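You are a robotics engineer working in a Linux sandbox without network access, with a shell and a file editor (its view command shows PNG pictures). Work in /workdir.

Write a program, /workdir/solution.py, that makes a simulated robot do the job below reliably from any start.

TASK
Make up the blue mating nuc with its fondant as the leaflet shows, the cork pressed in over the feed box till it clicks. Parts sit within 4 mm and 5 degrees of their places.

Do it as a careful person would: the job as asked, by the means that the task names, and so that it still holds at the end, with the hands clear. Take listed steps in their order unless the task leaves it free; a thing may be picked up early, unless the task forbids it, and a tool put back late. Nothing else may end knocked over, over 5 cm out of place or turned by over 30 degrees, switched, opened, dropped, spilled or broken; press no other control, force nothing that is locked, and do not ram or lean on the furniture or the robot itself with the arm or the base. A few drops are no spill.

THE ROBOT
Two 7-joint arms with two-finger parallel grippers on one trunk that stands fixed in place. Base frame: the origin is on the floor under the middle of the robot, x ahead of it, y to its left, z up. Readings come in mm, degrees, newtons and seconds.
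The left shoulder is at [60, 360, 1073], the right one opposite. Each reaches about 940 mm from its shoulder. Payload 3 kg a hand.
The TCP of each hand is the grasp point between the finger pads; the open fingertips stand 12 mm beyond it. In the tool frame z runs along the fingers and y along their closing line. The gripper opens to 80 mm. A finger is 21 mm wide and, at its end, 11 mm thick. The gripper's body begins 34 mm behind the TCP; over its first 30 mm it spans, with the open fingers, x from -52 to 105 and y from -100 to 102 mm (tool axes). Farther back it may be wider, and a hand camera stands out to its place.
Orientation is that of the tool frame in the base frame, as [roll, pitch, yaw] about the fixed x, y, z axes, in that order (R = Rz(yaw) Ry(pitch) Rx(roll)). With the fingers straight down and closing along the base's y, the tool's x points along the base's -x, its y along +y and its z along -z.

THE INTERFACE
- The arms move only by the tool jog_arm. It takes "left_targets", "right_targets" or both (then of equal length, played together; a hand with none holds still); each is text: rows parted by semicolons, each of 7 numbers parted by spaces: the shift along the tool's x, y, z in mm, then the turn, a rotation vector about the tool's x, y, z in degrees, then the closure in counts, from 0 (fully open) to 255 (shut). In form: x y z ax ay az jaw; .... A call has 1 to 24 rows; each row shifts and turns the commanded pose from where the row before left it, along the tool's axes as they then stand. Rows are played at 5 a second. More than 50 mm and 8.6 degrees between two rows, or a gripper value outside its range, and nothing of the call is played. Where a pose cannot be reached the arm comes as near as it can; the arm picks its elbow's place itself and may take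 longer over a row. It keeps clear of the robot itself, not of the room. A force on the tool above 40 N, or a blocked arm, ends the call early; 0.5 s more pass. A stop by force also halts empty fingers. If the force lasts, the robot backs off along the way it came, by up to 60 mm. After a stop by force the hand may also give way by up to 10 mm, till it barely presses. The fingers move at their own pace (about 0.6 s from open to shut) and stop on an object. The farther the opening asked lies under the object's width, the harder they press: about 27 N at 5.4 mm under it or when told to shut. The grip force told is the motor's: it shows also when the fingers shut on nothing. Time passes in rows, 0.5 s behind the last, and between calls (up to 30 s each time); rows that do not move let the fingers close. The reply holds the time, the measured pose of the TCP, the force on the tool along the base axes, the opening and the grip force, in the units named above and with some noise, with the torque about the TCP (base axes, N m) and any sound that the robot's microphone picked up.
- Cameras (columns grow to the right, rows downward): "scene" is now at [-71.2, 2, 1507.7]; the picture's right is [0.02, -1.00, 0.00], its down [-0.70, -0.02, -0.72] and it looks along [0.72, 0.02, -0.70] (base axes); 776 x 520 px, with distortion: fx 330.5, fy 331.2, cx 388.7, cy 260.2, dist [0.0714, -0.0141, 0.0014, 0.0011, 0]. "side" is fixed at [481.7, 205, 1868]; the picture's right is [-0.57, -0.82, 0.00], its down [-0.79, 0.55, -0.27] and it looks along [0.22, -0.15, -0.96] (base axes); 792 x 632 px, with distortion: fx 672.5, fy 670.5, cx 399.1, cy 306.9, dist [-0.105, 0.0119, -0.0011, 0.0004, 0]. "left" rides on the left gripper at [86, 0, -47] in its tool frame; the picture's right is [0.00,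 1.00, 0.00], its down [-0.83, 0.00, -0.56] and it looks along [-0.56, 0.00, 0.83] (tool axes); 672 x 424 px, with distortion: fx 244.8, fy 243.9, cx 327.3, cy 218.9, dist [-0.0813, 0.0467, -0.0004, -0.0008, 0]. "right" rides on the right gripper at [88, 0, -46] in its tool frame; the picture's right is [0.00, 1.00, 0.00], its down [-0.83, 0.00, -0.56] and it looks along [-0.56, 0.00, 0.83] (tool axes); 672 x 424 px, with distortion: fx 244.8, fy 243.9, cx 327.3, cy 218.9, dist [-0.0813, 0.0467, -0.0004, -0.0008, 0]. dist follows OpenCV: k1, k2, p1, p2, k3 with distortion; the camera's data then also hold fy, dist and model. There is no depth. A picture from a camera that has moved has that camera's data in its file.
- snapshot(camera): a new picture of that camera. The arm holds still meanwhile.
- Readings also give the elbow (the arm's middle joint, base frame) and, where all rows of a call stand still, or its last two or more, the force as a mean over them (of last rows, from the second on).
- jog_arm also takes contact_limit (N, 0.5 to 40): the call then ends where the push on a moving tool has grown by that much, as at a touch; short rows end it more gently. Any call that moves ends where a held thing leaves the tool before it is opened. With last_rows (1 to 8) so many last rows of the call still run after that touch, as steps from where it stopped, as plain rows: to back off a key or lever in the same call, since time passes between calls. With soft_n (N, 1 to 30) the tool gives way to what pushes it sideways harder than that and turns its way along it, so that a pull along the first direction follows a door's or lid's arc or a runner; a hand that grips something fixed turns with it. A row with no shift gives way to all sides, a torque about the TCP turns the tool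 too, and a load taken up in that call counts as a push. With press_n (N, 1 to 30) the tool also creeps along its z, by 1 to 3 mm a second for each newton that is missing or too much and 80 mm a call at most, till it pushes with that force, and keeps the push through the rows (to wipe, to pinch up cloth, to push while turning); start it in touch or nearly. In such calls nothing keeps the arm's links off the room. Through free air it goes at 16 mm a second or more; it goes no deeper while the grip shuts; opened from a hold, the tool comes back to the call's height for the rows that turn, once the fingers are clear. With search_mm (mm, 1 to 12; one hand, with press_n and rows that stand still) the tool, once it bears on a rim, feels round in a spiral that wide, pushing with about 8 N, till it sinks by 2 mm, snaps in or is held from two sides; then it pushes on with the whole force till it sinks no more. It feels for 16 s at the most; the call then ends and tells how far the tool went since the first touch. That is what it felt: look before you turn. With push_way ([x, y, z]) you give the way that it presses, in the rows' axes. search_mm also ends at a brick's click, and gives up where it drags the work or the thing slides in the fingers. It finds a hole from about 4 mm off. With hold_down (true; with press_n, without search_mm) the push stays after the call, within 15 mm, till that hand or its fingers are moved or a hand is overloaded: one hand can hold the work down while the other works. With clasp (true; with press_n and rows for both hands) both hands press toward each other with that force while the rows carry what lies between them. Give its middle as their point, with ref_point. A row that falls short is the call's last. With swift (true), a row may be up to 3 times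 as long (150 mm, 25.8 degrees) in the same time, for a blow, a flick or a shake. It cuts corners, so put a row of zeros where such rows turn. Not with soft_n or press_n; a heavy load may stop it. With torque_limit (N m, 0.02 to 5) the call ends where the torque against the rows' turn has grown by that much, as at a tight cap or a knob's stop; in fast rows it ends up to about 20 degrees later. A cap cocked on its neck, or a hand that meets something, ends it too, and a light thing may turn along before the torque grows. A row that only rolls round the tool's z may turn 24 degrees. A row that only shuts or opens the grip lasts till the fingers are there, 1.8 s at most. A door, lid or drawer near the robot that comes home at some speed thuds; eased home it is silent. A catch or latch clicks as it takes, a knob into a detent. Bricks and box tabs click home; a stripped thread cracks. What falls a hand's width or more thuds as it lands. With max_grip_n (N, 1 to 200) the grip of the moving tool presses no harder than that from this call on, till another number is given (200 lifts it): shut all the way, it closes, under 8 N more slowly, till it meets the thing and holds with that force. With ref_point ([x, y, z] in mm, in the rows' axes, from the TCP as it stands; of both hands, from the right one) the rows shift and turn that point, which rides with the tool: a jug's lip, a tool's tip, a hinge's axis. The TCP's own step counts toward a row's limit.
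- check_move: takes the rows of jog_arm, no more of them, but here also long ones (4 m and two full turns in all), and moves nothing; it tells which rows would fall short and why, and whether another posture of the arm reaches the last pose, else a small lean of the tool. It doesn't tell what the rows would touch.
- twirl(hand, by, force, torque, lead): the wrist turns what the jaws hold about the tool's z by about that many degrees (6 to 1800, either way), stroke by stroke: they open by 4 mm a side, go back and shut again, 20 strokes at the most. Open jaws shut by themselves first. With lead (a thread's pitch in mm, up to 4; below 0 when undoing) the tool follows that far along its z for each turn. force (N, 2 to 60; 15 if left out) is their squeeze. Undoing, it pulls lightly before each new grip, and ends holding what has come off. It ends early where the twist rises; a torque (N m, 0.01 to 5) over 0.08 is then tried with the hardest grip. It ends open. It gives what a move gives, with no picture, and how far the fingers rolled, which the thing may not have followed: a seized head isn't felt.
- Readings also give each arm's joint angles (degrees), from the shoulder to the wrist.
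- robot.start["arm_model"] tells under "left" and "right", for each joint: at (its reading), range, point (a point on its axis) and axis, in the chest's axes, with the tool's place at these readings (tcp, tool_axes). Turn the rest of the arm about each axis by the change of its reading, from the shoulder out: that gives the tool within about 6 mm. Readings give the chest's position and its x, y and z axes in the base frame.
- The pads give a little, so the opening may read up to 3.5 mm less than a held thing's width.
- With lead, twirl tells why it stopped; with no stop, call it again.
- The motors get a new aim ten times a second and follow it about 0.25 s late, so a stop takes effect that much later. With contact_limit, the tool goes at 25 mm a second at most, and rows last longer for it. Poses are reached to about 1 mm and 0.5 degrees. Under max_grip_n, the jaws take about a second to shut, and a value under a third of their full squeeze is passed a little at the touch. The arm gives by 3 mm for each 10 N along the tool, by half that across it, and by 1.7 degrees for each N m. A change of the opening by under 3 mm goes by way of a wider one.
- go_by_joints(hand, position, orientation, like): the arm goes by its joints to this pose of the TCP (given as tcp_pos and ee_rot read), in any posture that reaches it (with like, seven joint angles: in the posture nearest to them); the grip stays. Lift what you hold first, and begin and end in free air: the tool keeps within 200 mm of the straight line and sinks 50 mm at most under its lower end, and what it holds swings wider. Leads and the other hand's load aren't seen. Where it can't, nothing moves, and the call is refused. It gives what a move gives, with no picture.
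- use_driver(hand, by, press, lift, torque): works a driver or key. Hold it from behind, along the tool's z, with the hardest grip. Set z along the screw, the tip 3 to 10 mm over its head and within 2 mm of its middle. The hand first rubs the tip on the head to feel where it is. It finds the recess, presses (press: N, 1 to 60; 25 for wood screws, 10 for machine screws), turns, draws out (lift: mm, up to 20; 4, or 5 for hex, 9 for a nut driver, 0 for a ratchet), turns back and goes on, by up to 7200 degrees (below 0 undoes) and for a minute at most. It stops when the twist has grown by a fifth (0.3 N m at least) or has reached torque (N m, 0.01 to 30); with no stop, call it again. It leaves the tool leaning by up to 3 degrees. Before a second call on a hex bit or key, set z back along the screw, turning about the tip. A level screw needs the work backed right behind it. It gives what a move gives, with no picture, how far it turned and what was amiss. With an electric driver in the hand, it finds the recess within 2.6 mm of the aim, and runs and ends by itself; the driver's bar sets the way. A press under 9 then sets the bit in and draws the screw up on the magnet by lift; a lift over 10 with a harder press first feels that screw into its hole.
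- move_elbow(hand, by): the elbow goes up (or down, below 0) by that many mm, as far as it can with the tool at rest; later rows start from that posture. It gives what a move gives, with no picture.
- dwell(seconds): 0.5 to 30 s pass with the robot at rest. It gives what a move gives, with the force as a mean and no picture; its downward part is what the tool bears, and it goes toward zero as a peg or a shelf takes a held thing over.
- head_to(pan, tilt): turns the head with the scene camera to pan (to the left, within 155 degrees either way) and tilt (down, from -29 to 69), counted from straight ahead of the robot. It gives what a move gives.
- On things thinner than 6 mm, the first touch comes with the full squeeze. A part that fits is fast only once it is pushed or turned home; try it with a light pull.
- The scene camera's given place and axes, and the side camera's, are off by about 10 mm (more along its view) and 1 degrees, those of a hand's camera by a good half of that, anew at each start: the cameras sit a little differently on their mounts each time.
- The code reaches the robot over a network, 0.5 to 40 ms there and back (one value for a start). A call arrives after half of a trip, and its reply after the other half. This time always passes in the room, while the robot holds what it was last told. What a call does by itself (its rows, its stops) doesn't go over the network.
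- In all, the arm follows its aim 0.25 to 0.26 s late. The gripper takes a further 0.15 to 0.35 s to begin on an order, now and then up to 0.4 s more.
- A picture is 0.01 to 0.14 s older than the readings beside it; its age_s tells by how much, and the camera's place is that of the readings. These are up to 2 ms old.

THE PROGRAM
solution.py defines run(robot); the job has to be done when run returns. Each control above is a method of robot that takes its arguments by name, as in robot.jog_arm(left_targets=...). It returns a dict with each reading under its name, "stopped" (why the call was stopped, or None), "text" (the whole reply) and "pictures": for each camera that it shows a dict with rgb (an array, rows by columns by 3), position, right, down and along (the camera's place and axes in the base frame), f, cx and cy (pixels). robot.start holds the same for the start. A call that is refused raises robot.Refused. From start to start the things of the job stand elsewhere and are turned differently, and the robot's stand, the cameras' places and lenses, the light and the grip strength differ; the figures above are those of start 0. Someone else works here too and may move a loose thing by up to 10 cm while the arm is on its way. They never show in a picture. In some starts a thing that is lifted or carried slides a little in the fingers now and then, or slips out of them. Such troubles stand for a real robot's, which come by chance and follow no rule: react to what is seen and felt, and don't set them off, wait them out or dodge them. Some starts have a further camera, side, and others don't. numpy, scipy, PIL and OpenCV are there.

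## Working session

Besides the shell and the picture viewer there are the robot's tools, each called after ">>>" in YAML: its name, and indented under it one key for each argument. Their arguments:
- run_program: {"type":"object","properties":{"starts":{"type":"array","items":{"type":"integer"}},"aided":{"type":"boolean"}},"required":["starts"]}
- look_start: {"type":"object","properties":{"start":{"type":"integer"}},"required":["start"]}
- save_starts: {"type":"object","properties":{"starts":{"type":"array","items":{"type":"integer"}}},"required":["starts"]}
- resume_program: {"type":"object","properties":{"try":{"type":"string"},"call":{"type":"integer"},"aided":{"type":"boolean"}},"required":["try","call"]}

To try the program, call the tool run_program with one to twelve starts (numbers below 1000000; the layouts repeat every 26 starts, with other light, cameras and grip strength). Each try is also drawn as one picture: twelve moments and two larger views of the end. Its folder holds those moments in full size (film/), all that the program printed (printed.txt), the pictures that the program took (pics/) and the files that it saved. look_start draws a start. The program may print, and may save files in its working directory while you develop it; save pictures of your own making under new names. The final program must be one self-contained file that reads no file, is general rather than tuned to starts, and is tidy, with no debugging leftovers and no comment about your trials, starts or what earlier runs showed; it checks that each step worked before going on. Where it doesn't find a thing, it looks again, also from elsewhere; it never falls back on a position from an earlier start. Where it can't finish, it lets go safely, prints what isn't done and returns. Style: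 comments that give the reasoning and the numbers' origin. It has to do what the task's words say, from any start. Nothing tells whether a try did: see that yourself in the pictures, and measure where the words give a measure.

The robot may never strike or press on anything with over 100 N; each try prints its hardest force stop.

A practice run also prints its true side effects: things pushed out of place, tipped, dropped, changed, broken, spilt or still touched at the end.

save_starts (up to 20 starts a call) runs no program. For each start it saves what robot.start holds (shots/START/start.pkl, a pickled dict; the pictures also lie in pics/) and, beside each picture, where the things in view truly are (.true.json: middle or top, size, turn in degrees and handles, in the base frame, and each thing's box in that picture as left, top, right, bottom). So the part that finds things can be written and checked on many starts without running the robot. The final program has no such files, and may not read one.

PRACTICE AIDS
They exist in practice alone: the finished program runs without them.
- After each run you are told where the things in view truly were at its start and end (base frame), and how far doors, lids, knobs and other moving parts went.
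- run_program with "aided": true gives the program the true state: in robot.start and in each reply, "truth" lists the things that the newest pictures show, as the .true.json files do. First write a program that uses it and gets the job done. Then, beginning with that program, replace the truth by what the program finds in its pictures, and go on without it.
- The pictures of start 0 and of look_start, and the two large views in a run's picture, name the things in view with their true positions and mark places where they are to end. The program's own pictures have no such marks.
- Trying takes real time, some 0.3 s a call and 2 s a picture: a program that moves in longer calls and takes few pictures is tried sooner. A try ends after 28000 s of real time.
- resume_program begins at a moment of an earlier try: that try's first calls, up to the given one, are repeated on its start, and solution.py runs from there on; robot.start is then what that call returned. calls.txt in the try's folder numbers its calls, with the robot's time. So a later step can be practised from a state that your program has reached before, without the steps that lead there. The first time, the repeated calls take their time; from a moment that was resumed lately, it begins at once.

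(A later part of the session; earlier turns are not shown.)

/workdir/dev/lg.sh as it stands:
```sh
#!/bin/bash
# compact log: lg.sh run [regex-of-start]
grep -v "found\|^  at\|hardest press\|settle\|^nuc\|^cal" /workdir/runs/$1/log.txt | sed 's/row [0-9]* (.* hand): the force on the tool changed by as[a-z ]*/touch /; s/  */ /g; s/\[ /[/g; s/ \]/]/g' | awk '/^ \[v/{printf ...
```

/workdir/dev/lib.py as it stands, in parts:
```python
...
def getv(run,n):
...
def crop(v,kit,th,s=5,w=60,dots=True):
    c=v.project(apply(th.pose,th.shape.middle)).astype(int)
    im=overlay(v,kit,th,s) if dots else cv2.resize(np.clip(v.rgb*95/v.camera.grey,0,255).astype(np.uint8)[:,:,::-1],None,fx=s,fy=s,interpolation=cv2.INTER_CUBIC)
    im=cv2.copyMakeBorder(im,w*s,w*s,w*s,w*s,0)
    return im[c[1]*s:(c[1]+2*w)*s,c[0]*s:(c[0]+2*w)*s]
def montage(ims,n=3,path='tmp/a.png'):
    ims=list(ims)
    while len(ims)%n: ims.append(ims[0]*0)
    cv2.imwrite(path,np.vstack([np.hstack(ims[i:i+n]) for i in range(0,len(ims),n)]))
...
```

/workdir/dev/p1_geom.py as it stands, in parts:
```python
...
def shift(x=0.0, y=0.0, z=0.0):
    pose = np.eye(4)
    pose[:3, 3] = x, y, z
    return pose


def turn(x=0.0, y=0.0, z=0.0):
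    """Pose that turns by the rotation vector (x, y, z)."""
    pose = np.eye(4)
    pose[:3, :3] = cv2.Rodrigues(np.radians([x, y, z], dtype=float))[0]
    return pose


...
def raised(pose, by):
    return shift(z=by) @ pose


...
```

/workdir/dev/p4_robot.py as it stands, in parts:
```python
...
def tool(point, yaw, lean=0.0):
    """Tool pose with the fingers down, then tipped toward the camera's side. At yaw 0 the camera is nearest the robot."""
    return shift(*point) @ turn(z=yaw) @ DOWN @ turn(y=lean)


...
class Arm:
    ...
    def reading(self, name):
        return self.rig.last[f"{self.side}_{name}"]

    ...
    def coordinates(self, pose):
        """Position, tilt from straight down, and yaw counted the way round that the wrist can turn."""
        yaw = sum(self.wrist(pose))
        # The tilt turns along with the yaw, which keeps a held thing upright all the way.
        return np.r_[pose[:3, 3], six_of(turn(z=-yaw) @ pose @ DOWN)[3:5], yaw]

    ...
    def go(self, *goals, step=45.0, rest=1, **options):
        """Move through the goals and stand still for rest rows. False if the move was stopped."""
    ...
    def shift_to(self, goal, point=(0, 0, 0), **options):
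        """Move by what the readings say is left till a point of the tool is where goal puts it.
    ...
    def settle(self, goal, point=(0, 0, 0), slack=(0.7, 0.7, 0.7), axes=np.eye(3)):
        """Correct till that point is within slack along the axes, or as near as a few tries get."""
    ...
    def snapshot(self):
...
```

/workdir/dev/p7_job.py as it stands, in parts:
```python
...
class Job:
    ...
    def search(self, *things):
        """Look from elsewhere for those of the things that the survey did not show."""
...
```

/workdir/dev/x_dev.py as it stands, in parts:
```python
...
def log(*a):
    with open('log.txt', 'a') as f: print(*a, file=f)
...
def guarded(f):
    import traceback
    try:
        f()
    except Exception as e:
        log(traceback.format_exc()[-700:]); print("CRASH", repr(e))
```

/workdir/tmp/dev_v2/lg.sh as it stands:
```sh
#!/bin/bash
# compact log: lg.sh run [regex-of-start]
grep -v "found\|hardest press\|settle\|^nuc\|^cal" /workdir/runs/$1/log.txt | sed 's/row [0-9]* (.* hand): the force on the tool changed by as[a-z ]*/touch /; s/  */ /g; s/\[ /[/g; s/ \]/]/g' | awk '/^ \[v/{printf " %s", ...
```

```bash
cd /workdir; cat dev/build.py dev/b.sh; cat dev/x_exp.py | head -60; cat dev/t_plan.py
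```

```text
import sys
parts=sys.argv[1:]
open('/workdir/solution.py','w').write('\n\n'.join(open(f'/workdir/dev/{p}.py').read().rstrip('\n')+'\n' for p in parts))
#!/bin/bash
cd /workdir; python3 dev/build.py p1_geom p2_parts p3_vision p4_robot p5_find p6_plan ${1:-p7_job} x_dev && python3 -c "import solution; solution.Kit()"
def run(robot):
    job = Job(robot); rig = job.rig; arm = rig.right
    def J(tag): log(tag, rig.last["time"], np.round(arm.reading("joint angles")), arm.reading("elbow"), arm.pose[:3, 3])
    def up(by=400):
        rig.last = robot.move_elbow(hand="right", by=by); J("elbow " + str(rig.last["stopped"])); log([l for l in rig.last["text"].splitlines() if not l.startswith(("time", "left_", "right_", "chest", "head"))])
    J("start")
    up(); up()
    job.travel(arm, tool([651, 34, 972], 177)); J("work")
    up()
    job.travel(arm, tool([618, -9, 938], -3, -30)); J("watch")
    up()
    job.stand_aside(arm); J("aside")
    up()
    job.travel(arm, tool([645, -121, 1014], 87, -30)); J("watch")
    job.travel(arm, tool([620, -660, 1060], 90)); J("aside2")
    job.travel(arm, tool([618, -9, 938], -3, -30)); J("watch")
    job.travel(arm, tool([620, -660, 1060], 90)); J("aside2")
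    job.travel(arm, tool([645, -121, 1014], 87, -30)); J("watch")
_run = run
def run(robot): guarded(lambda: _run(robot))
exec(open('dev/t_load.py').read())
for f in ['p1_geom','p2_parts','p3_vision','p4_robot','p5_find','p6_plan']: exec(open(f'dev/{f}.py').read())
def truekit(s):
    kit=Kit();T=truth(s);used=[]
    for th in kit.things:
        for i,t in enumerate(T):
            if (t['name']=='mating nuc' if th is kit.nuc else th.name in t['name']) and i not in used: th.pose=truepose(t);used.append(i);break
    kit.block.pose=upright(kit.excluder.pose)@shift(0,0,-6)
    if kit.stand.pose is None: kit.stand.pose=shift(*np.mean([f.pose[:3,3] for f in kit.frames],0))@turn(z=heading(kit.frames[0].pose))@shift(z=-24)
    return kit
class Rb: pass
if __name__=='__main__':
  for s in map(int,sys.argv[1:]):
    rb=Rb();rb.start=pickle.load(open(f'shots/{s}/start.pkl','rb'));g=Rig(rb);kit=truekit(s);N=kit.nuc.pose;out=[];t0=time.time()
    seq=[(kit.gate,N@shift(GATE_X,0,8)),(kit.excluder,kit.block.pose@shift(-55,0,6)),(kit.vent,N@shift(VENT_X,0,50)),(kit.excluder,N@shift(EXCLUDER_X,0,12)),(kit.feed_box,N@shift(FEED_X,0,12))]
    seq+=[(f,N@shift(FEED_X,y,16)) for f,y in zip(kit.fondant,(0,-23.5))]+[(f,N@shift(x,0,25)) for f,x in zip(kit.frames,FRAME_XS)]
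    seq+=[(kit.cover,N@shift(z=120)),(kit.cork,N@shift(70,0,120)),(kit.roof,N@shift(z=111))]
    for th,seat in seq:
        if os.environ.get('LAST') and th not in (kit.cover,kit.roof): th.pose=seat; continue
        p=Planner(g.arms,kit,th,upright(th.pose)).to(seat)
        if p:
            c=p.arm.coordinates(upright(th.pose)@p.grip.take)
            out.append('%s %s%d,%d/%.0f'%(th.name.split()[0][:4],p.arm.side[0].upper(),round(c[4]),round(c[3]),p.price)+(str(apply(p.grip.take,[0,0,TIP]).round().astype(int)) if th in (kit.cover,kit.roof) else ''))
        else: out.append(th.name.upper()+'!!!')
        th.pose=seat if th is not kit.fondant[0] else seat@shift(y=23.5)
        if os.environ.get('FIRST') and th is kit.fondant[1]: break
    print(s,'%.0fs'%(time.time()-t0),' '.join(out))
```

```bash
cd /workdir; cat > dev/x_exp.py <<'E'
def run(robot):
    job = Job(robot); rig = job.rig; arm = rig.left
    def J(tag): log(tag, rig.last["time"], arm.coordinates(arm.pose), arm.reading("ft_force"), arm.width, rig.last["stopped"])
    def see(tag):
        v = arm.snapshot()
    job.kit.nuc.pose = shift(631.7, -71.2, 740) @ turn(z=-90.9)
    touch = tool([845, 176.8, 787.6], -188.2, 15)
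    arm.opening = 50
    arm.go(raised(arm.aim, 60)); 
    arm.go(raised(touch, 200), raised(touch, 30), rest=2); J("over")
    arm.settle(raised(touch, 12)); see("a")
    arm.go(raised(arm.aim, -18), step=1.5, contact_limit=2); J("touch")
    push = {"press_n": 7, "push_way": list(-arm.aim[2, :3])}
    arm.go(rest=4, **push); J("press"); log(rig.last["text"][-400:])
    end = shift(-30, 0, 0) @ arm.aim
    arm.go(end, step=1.7, rest=3, **push); J("slid"); log(rig.last["text"][-400:]); see("b")
    end = shift(-30, 0, 0) @ arm.aim
    arm.go(end, step=5, rest=3, **push); J("slid fast"); see("c")
    push["press_n"] = 18
    arm.go(rest=6, **push); J("press"); 
    end = shift(-30, 0, 0) @ arm.aim
    arm.go(end, step=3, rest=3, **push); J("slid hard"); see("d")
    arm.go(raised(arm.aim, 30), step=5)
_run = run
def run(robot): guarded(lambda: _run(robot))
E
python3 dev/build.py p1_geom p2_parts p3_vision p4_robot p5_find p6_plan p7_job x_dev x_exp
```

```text
(no output)
```

>>> resume_program:
  try: "021_start136"
  call: 401

```text
start 136: the program ran to its end; ended at 671 s after 16 calls; force stops 0; side effects: none; picture: runs/022_start136/film.png
truly, at the start (base frame, mm): mating nuc middle [632.0, -59.0, 800.0], turned -91.0 degrees; comb frame middle [621.0, 301.0, 811.0], turned -81.0 degrees; comb frame middle [629.0, 257.0, 811.0], turned -81.0 degrees; comb frame middle [636.0, 212.0, 811.0], turned -81.0 degrees; comb frame middle [643.0, 168.0, 811.0], turned -81.0 degrees; entrance gate middle [805.0, -34.0, 801.0], turned -87.0 degrees; queen excluder middle [807.0, -89.0, 799.0], turned -87.0 degrees; vent screen middle [810.0, -145.0, 780.0], turned -87.0 degrees; feed box middle [658.0, -256.0, 790.0], turned -76.0 degrees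; fondant block middle [557.0, -288.0, 783.0], turned 89.0 degrees; fondant block middle [709.0, -356.0, 783.0], turned -147.0 degrees; inner cover middle [851.0, -429.0, 750.0], turned 90.0 degrees; nuc roof middle [889.0, 169.0, 769.0], turned 81.0 degrees; cork middle [623.0, -491.0, 750.0], turned 117.0 degrees; frame stand middle [632.0, 235.0, 796.0], turned -81.0 degrees; slotted block middle [807.0, -91.0, 753.0], turned -87.0 degrees
truly, at the end (base frame, mm): mating nuc middle [632.0, -59.0, 800.0], turned -90.0 degrees; comb frame middle [631.0, -50.0, 812.0], turned -90.0 degrees; comb frame middle [631.0, -83.0, 812.0], turned -90.0 degrees; comb frame middle [633.0, -17.0, 812.0], turned -90.0 degrees; comb frame middle [632.0, 16.0, 812.0], turned -90.0 degrees; entrance gate middle [632.0, 43.0, 803.0], turned -90.0 degrees; queen excluder middle [792.0, -36.0, 799.0], turned -87.0 degrees; vent screen middle [811.0, -144.0, 780.0], turned -87.0 degrees; feed box middle [658.0, -257.0, 790.0], turned -76.0 degrees; fondant block middle [590.0, -141.0, 877.0], turned 90.0 degrees; fondant block middle [631.0, -147.0, 795.0], turned -91.0 degrees; inner cover middle [851.0, -429.0, 750.0], turned 90.0 degrees; nuc roof middle [834.0, 168.0, 769.0], turned 81.0 degrees; cork middle [623.0, -491.0, 750.0], turned 117.0 degrees; frame stand middle [611.0, 236.0, 796.0], turned -90.0 degrees; slotted block middle [807.0, -91.0, 753.0], turned -87.0 degrees
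truly, parts that move: brown gift box right inner wall turns from 90 (shut) to 0 (open) degrees: -0 at the start, -0 to -0 on the way, -0 at the end
```

```bash
cd /workdir; cat runs/022_start136/log.txt | cut -c1-250; ls runs/022_start136/pics | tail -12; python3 - <<'E'
import cv2,glob,numpy as np
fs=sorted(glob.glob('/workdir/runs/022_start136/pics/*left.png'))[-4:]
ims=[cv2.imread(f) for f in fs]
cv2.imwrite('/workdir/tmp/a.png',np.vstack([np.hstack(ims[:2]),np.hstack(ims[2:])]))
E
```

```text
over 649.6 [ 846.8  176.7  817.5   -0.2   15.  -188.2] [0.1, 1.2, -0.4] 50.6 None
  settle 3 [ 0.5  0.1 -0.3] [ 0.2 -0.   0.1]
  STOP left row 8 (left hand): the force on the tool changed by as much [843.5 176.2 790.3] goal [843.  176.7 780.5] [0.3, -0.4, 1.0]
touch 655.2 [ 843.5  176.2  790.3   -0.2   15.  -188.2] [0.3, -0.4, 1.0] 50.6 stopped in row 8 (left hand): the force on the tool changed by as much as was asked; the commanded pose now lies on the row's line, as far along as the tool got
press 656.5 [ 844.   176.2  790.1   -0.1   15.1 -188.2] [-2.9, -0.4, 7.1] 50.6 None
: [-0.07, 0.3, 0.05]
right_torque: [0.0, 0.0, 0.01]
right_gripper_width: 40.0
right_grasp_force: 0.1
right_joint angles: [8.3, 14.6, 13.7, 108.4, -4.3, 57.2, -37.2]
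right_elbow: [213.8, -319.5, 1357.6]
left joints allow a turn about the tool's z of: [50.0, -320.0]
chest position: [-0.3, 0.1, 1073.0]
chest axes: [[1.0, 0.0, 0.0003], [0.0, 1.0, 0.0], [-0.0003, 0.0, 1.0]]
head pan, tilt: [-8.4, 44.9]
slid 661.3 [ 815.1  177.7  790.1   -0.1   15.3 -188. ] [2.3, 0.9, 6.6] 50.2 None
.2, -0.36, -0.22]
right_torque: [-0.01, 0.01, 0.05]
right_gripper_width: 40.0
right_grasp_force: 0.1
right_joint angles: [8.3, 14.6, 13.7, 108.4, -4.3, 57.2, -37.2]
right_elbow: [213.8, -319.5, 1357.6]
left joints allow a turn about the tool's z of: [50.0, -320.0]
chest position: [-0.1, 0.1, 1073.0]
chest axes: [[1.0, 0.0, 0.0001], [0.0, 1.0, 0.0], [-0.0001, 0.0, 1.0]]
head pan, tilt: [-8.4, 44.9]
slid fast 663.6 [ 785.2  178.5  789.8    0.1   15.3 -187.9] [1.3, 1.0, 6.6] 50.3 None
press 665.4 [ 785.3  178.5  789.4    0.6   15.4 -188.1] [-3.4, 2.2, 18.5] 50.2 None
slid hard 668.5 [ 756.   177.7  788.3    0.8   15.5 -187.7] [0.8, 1.8, 18.1] 50.1 None
444_left.json
444_left.png
450_left.json
450_left.png
454_left.json
454_left.png
457_left.json
457_left.png
460_left.json
460_left.png
```

View /workdir/tmp/a.png

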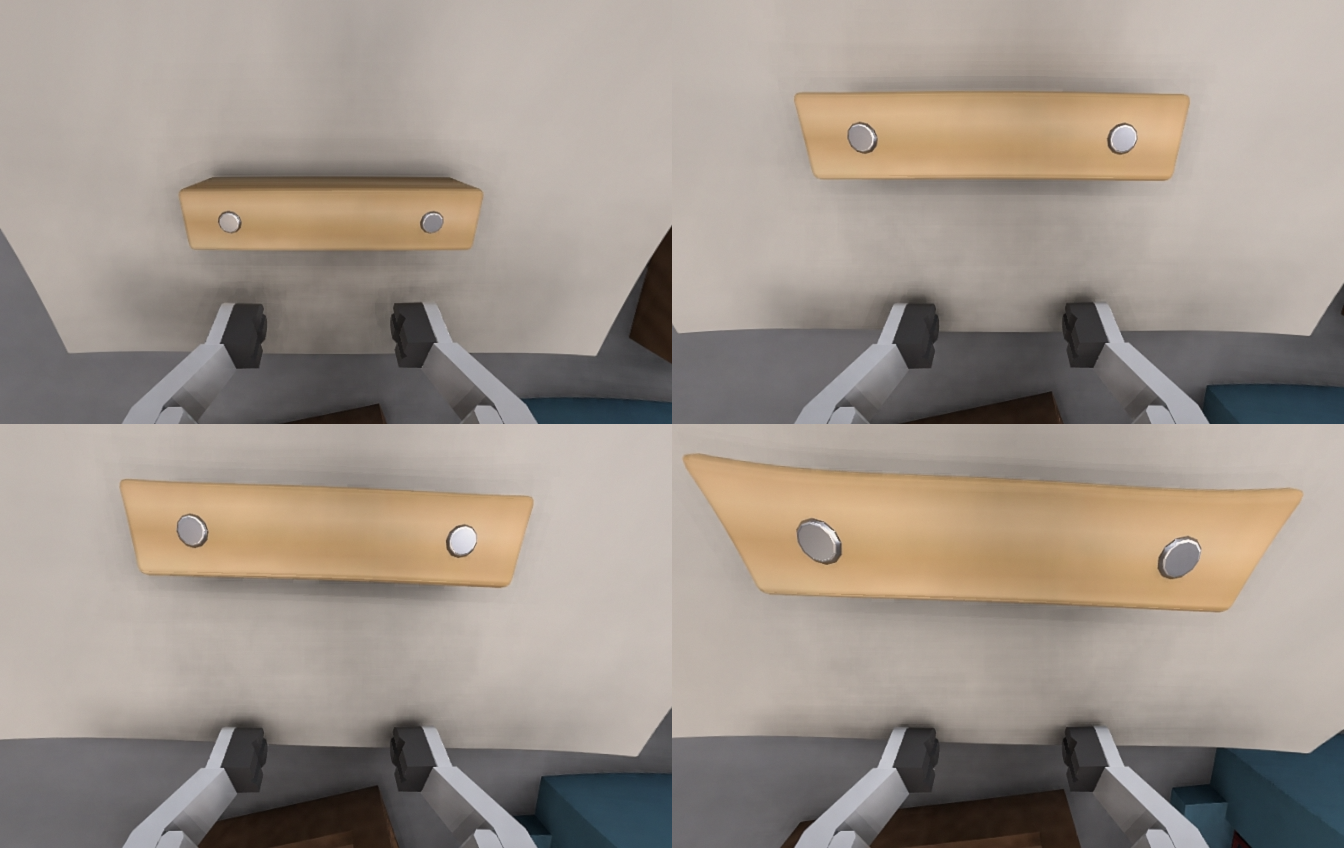

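```bash
cd /workdir; cat > dev/x_exp.py <<'E'
def run(robot):
    job = Job(robot); rig = job.rig; arm = rig.left; roof = job.kit.roof
    roof.pose = shift(889, 169, 740) @ turn(z=81)
    def see():
        v = arm.snapshot(); hsv = cv2.cvtColor(np.clip(v.rgb, 0, 255).astype(np.uint8), cv2.COLOR_RGB2HSV)
        m = (hsv[:280, 100:570, 1] > 85) & (hsv[:280, 100:570, 0] > 10) & (hsv[:280, 100:570, 0] < 25) & (hsv[:280, 100:570, 2] > 120)
        y, x = np.nonzero(m); return np.array([x.mean(), y.mean(), len(y) / 100])
    arm.opening = 50
    for lean in (15, 25):
      for force, step in ((7, 5), (7, 12), (15, 1.7), (15, 5), (15, 12), (25, 5)):
        touch = tool([843 + (lean - 15) * -0.3, 176.8, 787.6 + (lean - 15) * 0.1], -188.2, lean)
        arm.go(raised(touch, 100) if force == 7 and step == 5 else raised(touch, 30), raised(touch, 30), rest=2)
        arm.shift_to(raised(touch, 10))
        arm.go(raised(arm.aim, -18), step=1.5, contact_limit=2)
        push = {"press_n": force, "push_way": list(-arm.aim[2, :3])}
        arm.go(rest=4, **push); a = see()
        arm.go(shift(-30, 0, 0) @ arm.aim, step=step, rest=1, **push); b = see(); f = arm.reading("ft_force")
        arm.go(shift(30, 0, 0) @ arm.aim, step=step, rest=1, **push); c = see()
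        log(lean, force, step, a, b - a, c - b, f, arm.reading("ft_force"))
        arm.go(raised(arm.aim, 30), step=5)
_run = run
def run(robot): guarded(lambda: _run(robot))
E
python3 dev/build.py p1_geom p2_parts p3_vision p4_robot p5_find p6_plan p7_job x_dev x_exp; grep -h -A6 "^ slide" runs/021_start1{31,32,33,34,35,37,38,40,41,42}/log.txt | grep "slide\|placed" | cut -c1-110
```

```text
 slide right [ 1.8 22.5 -1. ] [632.7 -61.5 854.2   0.   -0.   82.2]
 placed [-0.7  0.1  0.1  0.  -0.3  0.4] 0.88
 slide right [  1.5 -23.    0. ] [ 642.  -149.5  854.4   -0.     0.    87.6]
 placed [ 1.4  0.2  0.3 -0.   0.3  0. ] 0.81
 slide right [-3.4  1.3 -0.3] [ 619.8 -142.9  854.3   -0.     0.4   88. ]
 placed [ 1.2 -0.5  0.1 -0.   0.4  0.2] 0.87
 slide right [ 0.1 22.   0.1] [ 671.9 -154.8  854.     0.     0.2   85.7]
 placed [-0.6 -1.1  0.1 -0.   0.2 -0.2] 0.72
 slide right [ -0.5 -20.4  -0. ] [642.4  24.  854.   -0.    0.3  92.7]
 placed [ 1.2  0.4  0.   0.   0.2 -0.8] 0.83
 slide right [-2.9 -0.4  0.8] [662.7  26.8 854.4  -0.    0.1  91.9]
 placed [-0.5  0.9  0.2  0.  -0.1 -0.6] 0.89
 slide right [ -0.  -26.5  -1. ] [ 639.  -140.5  854.4    0.1   -0.    93.3]
 placed [0.  0.4 0.3 0.  0.4 0.1] 0.87
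 slide right [-2.1  1.3 -0.4] [ 617.3 -142.9  854.4    0.     0.1   92.7]
 placed [ 0.5  0.   0.3  0.   0.2 -0. ] 0.97
 slide right [  1.8 -21.7  -0.4] [651.9 -44.7 853.9  -0.   -0.   87.7]
 placed [ 0.7  0.9 -0.2 -0.   0.2 -0.4] 0.85
 slide right [-2.4 -2.5  0.5] [629.  -44.1 853.8   0.   -0.1  86.8]
 placed [ 0.5  1.2  0.1 -0.  -0.3 -1. ] 0.9
 slide right [-1.2  1.8 -0.1] [609.5  27.5 877.1  -0.    0.2  -2.6]
 placed [ 0.3  0.1  0.1 -0.1 -0.   0.1] 0.93
 slide right [  2.6 -26.2   2.4] [ 671.3 -254.1  854.3   -0.     0.    98.3]
 placed [ 0.7 -0.7  0.3 -0.   0.4 -0.4] 0.77
 slide right [ 1.9 -0.5  0.1] [ 650.8 -253.8  854.2    0.     0.3  100.6]
 slide right [ 1.2 -0.4  0.6] [ 650.8 -254.5  854.     0.     0.3  100.1]
 slide right [-0.4 24.8 -0. ] [651.   34.8 854.    0.    0.3  87.1]
 placed [-1.   0.1 -0.2 -0.  -0.2  0.2] 0.81
 slide right [ 3.8  0.9 -0.1] [627.8  39.5 854.    0.    0.2  87.2]
 placed [-2.3  0.4  0.   0.  -0.2 -0.6] 0.76
 slide right [ 2.1 -0.4  0.6] [629.   37.8 854.   -0.    0.2  86.5]
 placed [ 0.4  0.5 -0.1  0.   0.4 -0.5] 0.77
 slide right [ 2.  -0.6  0.2] [613.8 108.8 876.9   0.   -0.   -3.3]
 placed [-1.2  0.2  0.3 -0.1 -0.1 -0.2] 0.85
 slide right [-3.3 24.2  0.4] [ 631.6 -152.5  854.2    0.    -0.    91.4]
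 placed [ 0.1  0.1  0.2  0.   0.2 -0. ] 0.87
 slide right [ 1.3 -1.1 -0.3] [ 609.5 -148.3  853.9   -0.     0.2   92.1]
 placed [-1.1  1.7 -0.3  0.  -0.2  0.6] 0.96
 slide right [ 0.9 -1.7 -0.6] [ 610.1 -148.7  853.7   -0.     0.2   92.4]
 placed [-1.1  1.3 -0.2  0.  -0.1 -0.3] 0.92
 slide right [  0.3 -24.4   0.6] [643.5 -44.4 854.1  -0.1   0.2  92. ]
 placed [ 0.2  0.3 -0.2 -0.   0.2 -0.6] 0.8
 slide right [ 6.2 -0.3 -0.8] [621.3 -51.8 854.    0.    0.   93.4]
 placed [-0.3 -0.8 -0.1 -0.   0.3 -0.2] 0.94
```

>>> resume_program:
  try: "021_start136"
  call: 1

```text
start 136: the program ran to its end; ended at 138 s after 120 calls; force stops 9, the hardest at 40 N; side effects: none; picture: runs/023_start136/film.png
truly, at the start (base frame, mm): mating nuc middle [632.0, -59.0, 800.0], turned -91.0 degrees; comb frame middle [621.0, 301.0, 811.0], turned -81.0 degrees; comb frame middle [629.0, 257.0, 811.0], turned -81.0 degrees; comb frame middle [636.0, 212.0, 811.0], turned -81.0 degrees; comb frame middle [643.0, 168.0, 811.0], turned -81.0 degrees; entrance gate middle [805.0, -34.0, 801.0], turned -87.0 degrees; queen excluder middle [807.0, -89.0, 799.0], turned -87.0 degrees; vent screen middle [810.0, -145.0, 780.0], turned -87.0 degrees; feed box middle [658.0, -256.0, 790.0], turned -76.0 degrees; fondant block middle [557.0, -288.0, 783.0], turned 89.0 degrees; fondant block middle [709.0, -356.0, 783.0], turned -147.0 degrees; inner cover middle [851.0, -429.0, 750.0], turned 90.0 degrees; nuc roof middle [889.0, 169.0, 769.0], turned 81.0 degrees; cork middle [623.0, -491.0, 750.0], turned 117.0 degrees; frame stand middle [632.0, 235.0, 796.0], turned -81.0 degrees; slotted block middle [807.0, -91.0, 753.0], turned -87.0 degrees
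truly, at the end (base frame, mm): mating nuc middle [632.0, -59.0, 800.0], turned -91.0 degrees; comb frame middle [621.0, 301.0, 811.0], turned -81.0 degrees; comb frame middle [629.0, 257.0, 811.0], turned -81.0 degrees; comb frame middle [636.0, 212.0, 811.0], turned -81.0 degrees; comb frame middle [643.0, 168.0, 811.0], turned -81.0 degrees; entrance gate middle [805.0, -34.0, 801.0], turned -87.0 degrees; queen excluder middle [807.0, -89.0, 799.0], turned -87.0 degrees; vent screen middle [810.0, -145.0, 780.0], turned -87.0 degrees; feed box middle [658.0, -256.0, 790.0], turned -76.0 degrees; fondant block middle [557.0, -288.0, 783.0], turned 89.0 degrees; fondant block middle [709.0, -356.0, 783.0], turned -147.0 degrees; inner cover middle [851.0, -429.0, 750.0], turned 90.0 degrees; nuc roof middle [851.0, 150.0, 769.0], turned 81.0 degrees; cork middle [623.0, -491.0, 750.0], turned 117.0 degrees; frame stand middle [632.0, 235.0, 796.0], turned -81.0 degrees; slotted block middle [807.0, -91.0, 753.0], turned -87.0 degrees
```

```bash
cd /workdir; cat runs/023_start136/log.txt | cut -c1-200 | grep -v "changed by as"; grep -c "changed by as" runs/023_start136/log.txt
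```

```text
15 7 5 [230.4 229.6 216. ] [ -5.9 -52.1  48.1] [  8.1  33.9 -31. ] [3.0, -0.1, 6.8] [-3.5, 0.3, 6.7]
  STOP left row 2 (left hand): the force on the tool passed its limit a [817.5 176.3 790.4] goal [845.4 176.8 790.4] [-0.1, -0.8, 0.5]
15 7 12 [236.1 208.5 240. ] [-1.8 -6.7  1.4] [ 0.7  5.1 -1.6] [2.4, -0.3, 7.4] [-0.1, -0.8, 0.5]
  STOP left row 8 (left hand): the force on the tool passed its limit a [825.2 177.2 790.4] goal [848.7 177.9 790.2] [0.4, -0.1, 3.0]
15 15 1.7 [253.5 271.8  45.7] [ -9.9 -30.4 156. ] [2.5 3.9 2.4] [5.4, 0.4, 15.1] [0.4, -0.1, 3.0]
15 15 5 [251.4 260.1  85.6] [ -7.4 -28.9 131.8] [ 3.1  5.7 -1.6] [5.6, 0.7, 14.6] [-3.7, -0.3, 14.3]
15 15 12 [248.1 238.2 207.7] [ 2.3 -8.1  8.9] [-1.   3.6 -1.9] [4.3, -0.7, 13.5] [-4.7, -0.7, 15.6]
  STOP left row 4 (left hand): the force on the tool passed its limit a [827.1 175.3 790.4] goal [850.1 176.8 790.1] [-2.0, 0.5, 3.4]
15 25 5 [251.  231.1 219.5] [ -1.8 -14.   11.4] [-0.4  6.7 -7. ] [10.1, -0.5, 23.9] [-2.0, 0.5, 3.4]
  STOP left row 5 (left hand): the force on the tool passed its limit a [820.4 177.9 791.4] goal [839.5 178.1 791.3] [-0.3, -1.1, 1.6]
25 7 5 [259.5 247.4 169.6] [ -4.5 -34.7  10.7] [ 4.8 11.9 -2.8] [2.9, 1.1, 7.8] [-0.3, -1.1, 1.6]
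  STOP left row 2 (left hand): the force on the tool passed its limit a [840.4 176.6 806.6] goal [839.9 177.  799.5] [-2.1, 1.0, 4.3]
25 7 12 [264.  265.2  60.7] [ -8.7 -63.2  99.8] [ 11.9  63.1 -83.7] [-0.2, -0.2, -0.2] [-2.6, -0.2, 10.1]
  STOP left row 12 (left hand): the force on the tool passed its limit  [826.9 176.6 791.3] goal [845.4 177.7 791.1] [0.0, 0.3, 1.9]
25 15 1.7 [276.1 263.5  83.9] [ -7.  -31.   91.9] [ 2.7 11.5 -1.3] [6.3, -0.4, 14.3] [0.0, 0.3, 1.9]
  STOP left row 3 (left hand): the force on the tool passed its limit a [816.3 175.9 791.4] goal [843.6 176.4 791.2] [-0.9, 0.0, 1.1]
25 15 5 [281.  262.9  87.7] [-1.9 -5.9 27. ] [ -1.4   3.  -15.4] [6.4, 0.4, 14.8] [-0.9, 0.0, 1.1]
  STOP left row 2 (left hand): the force on the tool passed its limit a [840.  177.6 813.6] goal [840.3 176.  799.6] [0.1, 0.9, 2.0]
25 15 12 [328.9 277.6   3.5] [ 4.1 -1.1  1.3] [ 4.4  1.  -1.6] [5.9, -0.7, 15.5] [-3.4, -0.9, 14.5]
  STOP left row 3 (left hand): the force on the tool passed its limit a [838.9 177.8 813. ] goal [840.  176.8 818.6] [-1.1, 0.6, 2.2]
25 25 5 [351.3 275.8   3. ] [-65.2  -1.8  20.8] [ 7.3 -2.6 10.5] [3.6, -0.1, 21.8] [-5.1, 1.8, 24.0]
12
```

```bash
cd /workdir; python3 - <<'E'
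import glob,re
for f in sorted(glob.glob('runs/0[12]*/log.txt')):
    L=open(f).read()
    for name in ('inner cover','roof'):
        if 'STEP '+name not in L: continue
        seg=L.split('STEP '+name)[1].split('STEP ')[0]
        out=[]
        for l in seg.splitlines():
            if l.startswith(' plan'):
                v=[float(x) for x in re.search(r'\[(.*?)\]',l).group(1).split()]
                out.append('| x%.0f roll %.0f lean %.0f p%s'%(v[0],v[3],v[4],l.split()[-1]))
            elif l.startswith(' grip'): out.append('w'+l.split()[1])
            elif l.startswith(' held'): out.append(re.sub(' +',' ',l[5:]))
            elif l.startswith('TROUBLE'): out.append(l[8:50])
            elif l.startswith(' slide'): out.append('slide')
            elif l.startswith(' placed'): out.append('ok')
        s=' '.join(out)
        if name=='roof' or not re.search('roll -?0 ',s): print(f[5:17],name[:4],s[:210])
E
```

```text
013_start56/ inne inner cover no hand gets at the inner cove inner cover no hand gets at the inner cove inner cover no hand gets at the inner cove inner cover no hand gets at the inner cove
013_start58/ roof | x825 roll 5 lean 0 p4.2 w20.6  [ 0.9 0.1 0.7 0.6 -0.2 0.1] 0.98  [ 0.9 0.1 0.7 0.6 -0.2 0.1] 0.93 ok
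013_start74/ inne | x774 roll 5 lean -10 p9.2 w9.4  [ 3.5 -0. 11.8 -1.5 -2.1 0.2] 0.36  [-9.1 -0.1 9.8 0.9 -0.9 0.3] 0.31 inner cover the nuc is not where it was
013_start76/ roof | x866 roll 5 lean 0 p7.7 w20.3 roof the part slipped out | x868 roll 5 lean 0 p8.1 w20.2  [ 0.2 0.1 -0.3 0.4 -0.2 0.1] 1.01  [ 0.2 0.1 -0.3 0.4 -0.2 0.1] 0.96 ok
018_start113 roof | x847 roll 5 lean 0 p4.5 w20.4  [ 0.4 0.7 0.2 0.4 -0. 0.2] 0.96 ok
018_start117 roof | x851 roll 5 lean -0 p5.6 w20.2  [-0.3 0. 0.7 0.7 -0.5 0.2] 0.97 ok
020_start119 roof | x841 roll 5 lean -0 p3.5 w20.9  [-0.2 0.6 0.4 0.5 -0. 0.2] 0.98 ok
020_start121 roof | x827 roll 0 lean 0 p1.9 w19.7  [-0.3 0.3 0.1 -0.2 0.5 -0. ] 0.43 ok
020_start125 roof | x838 roll 0 lean 0 p4.5 w20.1  [ 1.3 0.5 0.5 -0.1 -0.2 -0. ] 0.94  [-0.2 0.4 0.1 0.1 -0.6 0.2] 0.93 ok
020_start128 roof | x866 roll 5 lean -0 p7.7 w20.5  [ 0.4 -0.1 0.4 0.5 0.1 0.1] 0.24 ok
021_start131 inne | x822 roll -5 lean -0 p2.5 w9.9  [ 1. 0.3 -0.2 0.1 -0.1 0. ] 0.85 ok
021_start131 roof | x858 roll 5 lean -5 p6.1 w19.8  [-0.4 -0. -1.1 0.6 0.2 0. ] 0.93 ok
021_start132 roof | x821 roll 0 lean 0 p3.3 w19.7  [ 0.7 0.1 -0.2 -0.2 0.1 0.2] 0.99 ok
021_start133 roof | x829 roll 0 lean -5 p2.3 w20.0  [-0.3 0.3 0.1 0.1 0.1 0.3] 0.98 ok
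021_start134 inne | x834 roll 5 lean -5 p11.5 w9.8  [-0.2 0.1 0.4 0.3 0. 0.3] 0.93 ok
021_start134 roof | x873 roll 10 lean 0 p9.1 w21.7  [1.2 0.3 1.4 0.5 0. 0.1] 0.98 ok
021_start135 roof | x839 roll 0 lean -10 p7.7 w19.7  [ 1.2 0.2 0.3 -0.3 -0.2 0.1] 0.53 ok
021_start136 roof slide slide slide | x867 roll 10 lean 0 p11.6 w21.2 roof the part slipped out t 741.8 slide slide slide
021_start137 roof | x854 roll 5 lean -0 p5.9 w20.2  [-0.6 0.2 0.4 0.9 -0.4 0.2] 0.91 ok
021_start138 roof | x830 roll 0 lean -20 p6.9 w19.7  [ 0.7 0. -0.3 -0.2 0.1 -0.1] 0.86 ok
021_start140 roof | x847 roll 5 lean 0 p4.4 roof the roof is not where it was t 622.0 | x870 roll 5 lean -0 p8.5 w20.8  [ 1. 0.5 0.4 0.9 -0.2 0.3] 0.87  [-1.2 0.3 -0. 0.1 0.2 -0.2] 0.96  [ 0.1 0. -0. -0.2 -0.2 0. ] 0.95  [ 0.1 0
021_start141 roof | x833 roll 5 lean 0 p3.9 w20.2  [-0.2 0.4 0.1 0.8 0. 0.1] 0.91 ok
021_start142 inne | x816 roll -5 lean 0 p1.7 w9.8  [-1.2 -0.2 -0.3 -0.2 -0.1 0. ] 0.91 ok
021_start142 roof | x861 roll 5 lean 0 p6.9 w20.7  [ 0.9 0.2 -0.2 0.5 -0.1 0. ] 0.85 ok
```

```bash
cd /workdir; for s in 131 132 133 134 135 136 137 138 140 141 142; do dev/lg.sh 021_start$s | grep -B4 "TROUBLE cork" | cut -c1-130; done; echo; dev/lg.sh 021_start140 | awk '/STEP roof/{p=1} p' | cut -c1-140; grep -l "does not go in" runs/021*/log.txt
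```

```text
STEP cork t 691.6
 plan right [752.9 -307.4 759. 0. 0. 95.] open 50 price 0.0 [v65]
 see cork [-1.3 0.3 0.] 0.82 [v66]
 see cork [1.3 2.7 0.] 0.0
TROUBLE cork the cork is not where it was t 697.5 [v67]
STEP cork t 577.0
 plan right [625. -491.4 759. 0. 0. 50.] open 50 price 0.0 [v56]
 see cork [-1.6 0.7 0.] 0.82 [v57]
 see cork [-0.1 0.5 0.] 0.4
TROUBLE cork the cork is not where it was t 583.2 [v58]
STEP cork t 559.2
 plan right [667.7 -456.2 759. 0. 0. 95.] open 50 price 0.0 [v54]
 see cork [-0.5 0.1 0.] 0.84 [v55]
 see cork [-0.1 0.1 0.] 0.39
TROUBLE cork the cork is not where it was t 565.7 [v56]

STEP roof t 617.4
 plan left [846.6 345.8 793. 5. 0. -89.6] open 36 price 4.4 [v60]
 see roof [-0.2 0.1 -0.] 1.0 [v61]
 see roof [4.3 4. 1.6] 0.02
TROUBLE roof the roof is not where it was t 622.0
 elbow [58. -9. -51. 131. -27. 23. -152.]
 elbow [58. -9. -51. 131. -27. 23. -152.] [v62]
 plan left [869.9 403.2 793. 5. -0. -91.9] open 36 price 8.5 [v63]
 see roof [0.2 0.8 -0.1] 1.0 [v64]
 see roof [-0.2 -0.2 0.1] 0.93
 grip 20.8 30.7 [1.3, -0.3, 1.0]
 held [1. 0.5 0.4 0.9 -0.2 0.3] 0.87
 see nuc [2. -1.5 0.2] 0.79 [v65]
 STOP left touch [656.3 104.6 908.] goal [655. 103.5 903.3] [-1.6, 0.0, -2.4]
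 down 0.0 [0.6 -0.5 3.7] [-1.6, 0.0, -2.4] 19.6
 held [-1.2 0.3 -0. 0.1 0.2 -0.2] 0.96
 see nuc [2.2 -1.2 0.] 0.83 [v66]
 STOP left touch [657. 106.3 907.8] goal [656.7 106.6 902.] [-0.7, -0.6, -2.2]
 down 0.0 [0.4 -0.1 3.5] [-0.7, -0.6, -2.2] 19.6
 held [0.1 0. -0. -0.2 -0.2 0.] 0.95
 see nuc [2. -1.6 0.3] 0.81 [v67]
 STOP left touch [656.3 105.6 908.5] goal [656.8 105.3 902.7] [-1.9, -1.0, -1.8]
 down 0.0 [0.7 -0.4 4.2] [-1.9, -1.0, -1.8] 19.6
 held [0.1 0.1 -0. 0.1 0.1 -0.1] 0.94
 see nuc [2.1 -1.5 0.2] 0.83 [v68]
 STOP left touch [658.5 107.5 913.2] goal [657. 107.4 908.9] [0.1, 0.1, -0.1]
 held [-0. -0. -0. 0.1 -0. 0.] 0.95
 see nuc [2. -1.7 0.4] 0.83 [v69]
 STOP left touch [657.4 106.1 911.1] goal [658.3 106.1 908.] [0.4, 1.0, -1.4]
 held [0. 0. -0. 0. 0.1 -0.1] 0.96
 see nuc [2.1 -1.6 0.3] 0.83 [v70]
 STOP left touch [656.6 106.7 906.] goal [655.5 107.5 902.1] [-0.7, -2.2, -2.7]
 down 0.0 [-0.4 -0.1 1.7] [-0.7, -2.2, -2.7] 19.6
 fits [96 31 14 15]
 placed [-0.3 0.6 0.1 0. -0.1 0.3] 0.96 [v71]
runs/021_start134/log.txt
```

```bash
cd /workdir; export OMP_NUM_THREADS=1; dev/lg.sh 021_start134 | head -52 | cut -c1-140; cat > tmp/v1.py <<'E'
exec(open('dev/lib.py').read())
ims=[]
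for run,n in (('021_start134',67),('021_start136',58),('021_start141',56),('021_start140',54),('021_start138',56)):
    try: V,kit,th=getv(run,n)
    except Exception as e: continue
    if th is kit.cork: ims.append(crop(V[0],kit,th,3,75)); print(run,n)
montage(ims,3)
E
python3 tmp/v1.py; grep -l "TROUBLE cork" runs/021*/log.txt
```

```text
 [v1]
STEP entrance gate t 42.4
 plan left [811.4 150. 848. -0. -10. 6.6] open 19 price 3.3 [v2]
 see slotted block [-0.4 0.7 -0.1] 0.93 [v3]
 see slotted block [0.4 0.2 0.] 0.88
 grip 2.3 21.6 [0.1, 0.7, 0.6]
 held [0.9 0.5 9.6 0. 1.6 0.4] 0.79
 see nuc [1. 0.2 -0.1] 0.92 [v4]
 STOP left touch [633. 205.9 972.] goal [632.2 205.7 966.4] [0.5, 0.4, 0.2]
 held [0.1 -0.3 0.3 -0. 0. 0.4] 0.75
 see nuc [-0.2 -0.2 0.] 0.92 [v5]
 STOP left touch [634.4 205. 971.9] goal [634.6 204.8 967.6] [-0.3, -0.7, -1.1]
 held [0. -0.5 -0.3 0. 0. 0.9] 0.85
 see nuc [-0. 0.1 0.] 0.93 [v6]
 STOP left touch [633.3 205.9 971.8] goal [632.8 205.7 967.7] [0.4, -1.1, 0.0]
 held [0.2 -0.1 0.3 -0. -0.2 0.4] 0.83
 see nuc [0. -0.1 -0.] 0.91 [v7]
 STOP left touch [634.5 206.1 971.6] goal [635.2 206.2 967.4] [0.1, 0.1, -0.1]
 held [-0.4 -0. 0.3 -0. -0.1 0.] 0.81
 see nuc [0.1 0.1 0.] 0.92 [v8]
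 STOP left touch [635.6 205.5 971.8] goal [634.8 205.5 967.] [0.1, 0.1, 0.1]
 held [0.6 -0. -0.2 -0. -0.3 0.1] 0.86
 see nuc [-0.2 -0.1 0.] 0.91 [v9]
 STOP left touch [632. 205.4 972.] goal [631.7 205.1 968.7] [0.3, 0.1, 0.8]
 held [-0.4 0. -0.4 0. 0.2 -0.] 0.85
 see nuc [0.1 -0.2 -0.] 0.92 [v10]
 STOP left touch [634.3 203.7 971.8] goal [634.4 202.5 966.8] [0.5, 0.4, 0.7]
 held [0.3 -0.2 0.5 0. -0.3 -0.2] 0.95
 see nuc [0.1 0.1 0.] 0.93 [v11]
 STOP left touch [635. 206.8 969.3] goal [634.4 208.1 968.2] [-0.5, -0.1, -0.2]
TROUBLE entrance gate it does not go in t 160.2
 held [-1.1 0. -0.1 -0. -0.1 -0.2] 0.91
 see slotted block [-0.5 0.1 -0.] 0.93 [v12]
 STOP left touch [809.9 150.4 858.] goal [810.4 150.4 855.8] [0.3, -0.4, 0.8]
 down 0.0 [-0.8 -0.3 0.3] [0.3, -0.4, 0.8] 2.4 [v13]
 plan left [812.1 150. 848. 0. 10. -172.8] open 19 price 3.3 [v14]
 see slotted block [-0.4 0.2 -0.3] 0.92 [v15]
 see slotted block [-0.1 0.1 -0.1] 0.94
 grip 2.2 20.9 [0.3, -0.4, 1.5]
 held [-0. 0.2 -0.4 -0. 0.1 0.4] 0.98
 see nuc [0.9 0.4 -0.1] 0.91 [v16]
 down 9.7 [-1.1 0.5 11.1] [-0.5, 0.5, 0.1] 2.2
 fits [74 1 3 14]
 placed [0.9 -1.4 -0.2 0.1 0. -1.3] 0.74 [v17]
STEP queen excluder t 234.4
 plan left [816.3 94.9 843.7 0. 15. -173.6] open 19 price 1.5 [v18]
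 see slotted block [-0.1 -0.1 0.1] 0.94 [v19]
 see slotted block [-0.1 0.4 -0.1] 0.89
 grip 2.4 20.8 [-0.6, 1.0, 0.7]
 held [1.5 0.2 0.3 -0. 0.4 0.2] 0.99
 see slotted block [-0.3 -0.2 0.] 0.89 [v20]
 down 0.0 [-0.8 0.2 0.6] [0.3, 0.4, 1.7] 2.4
021_start138 56
runs/021_start134/log.txt
runs/021_start136/log.txt
runs/021_start141/log.txt
```

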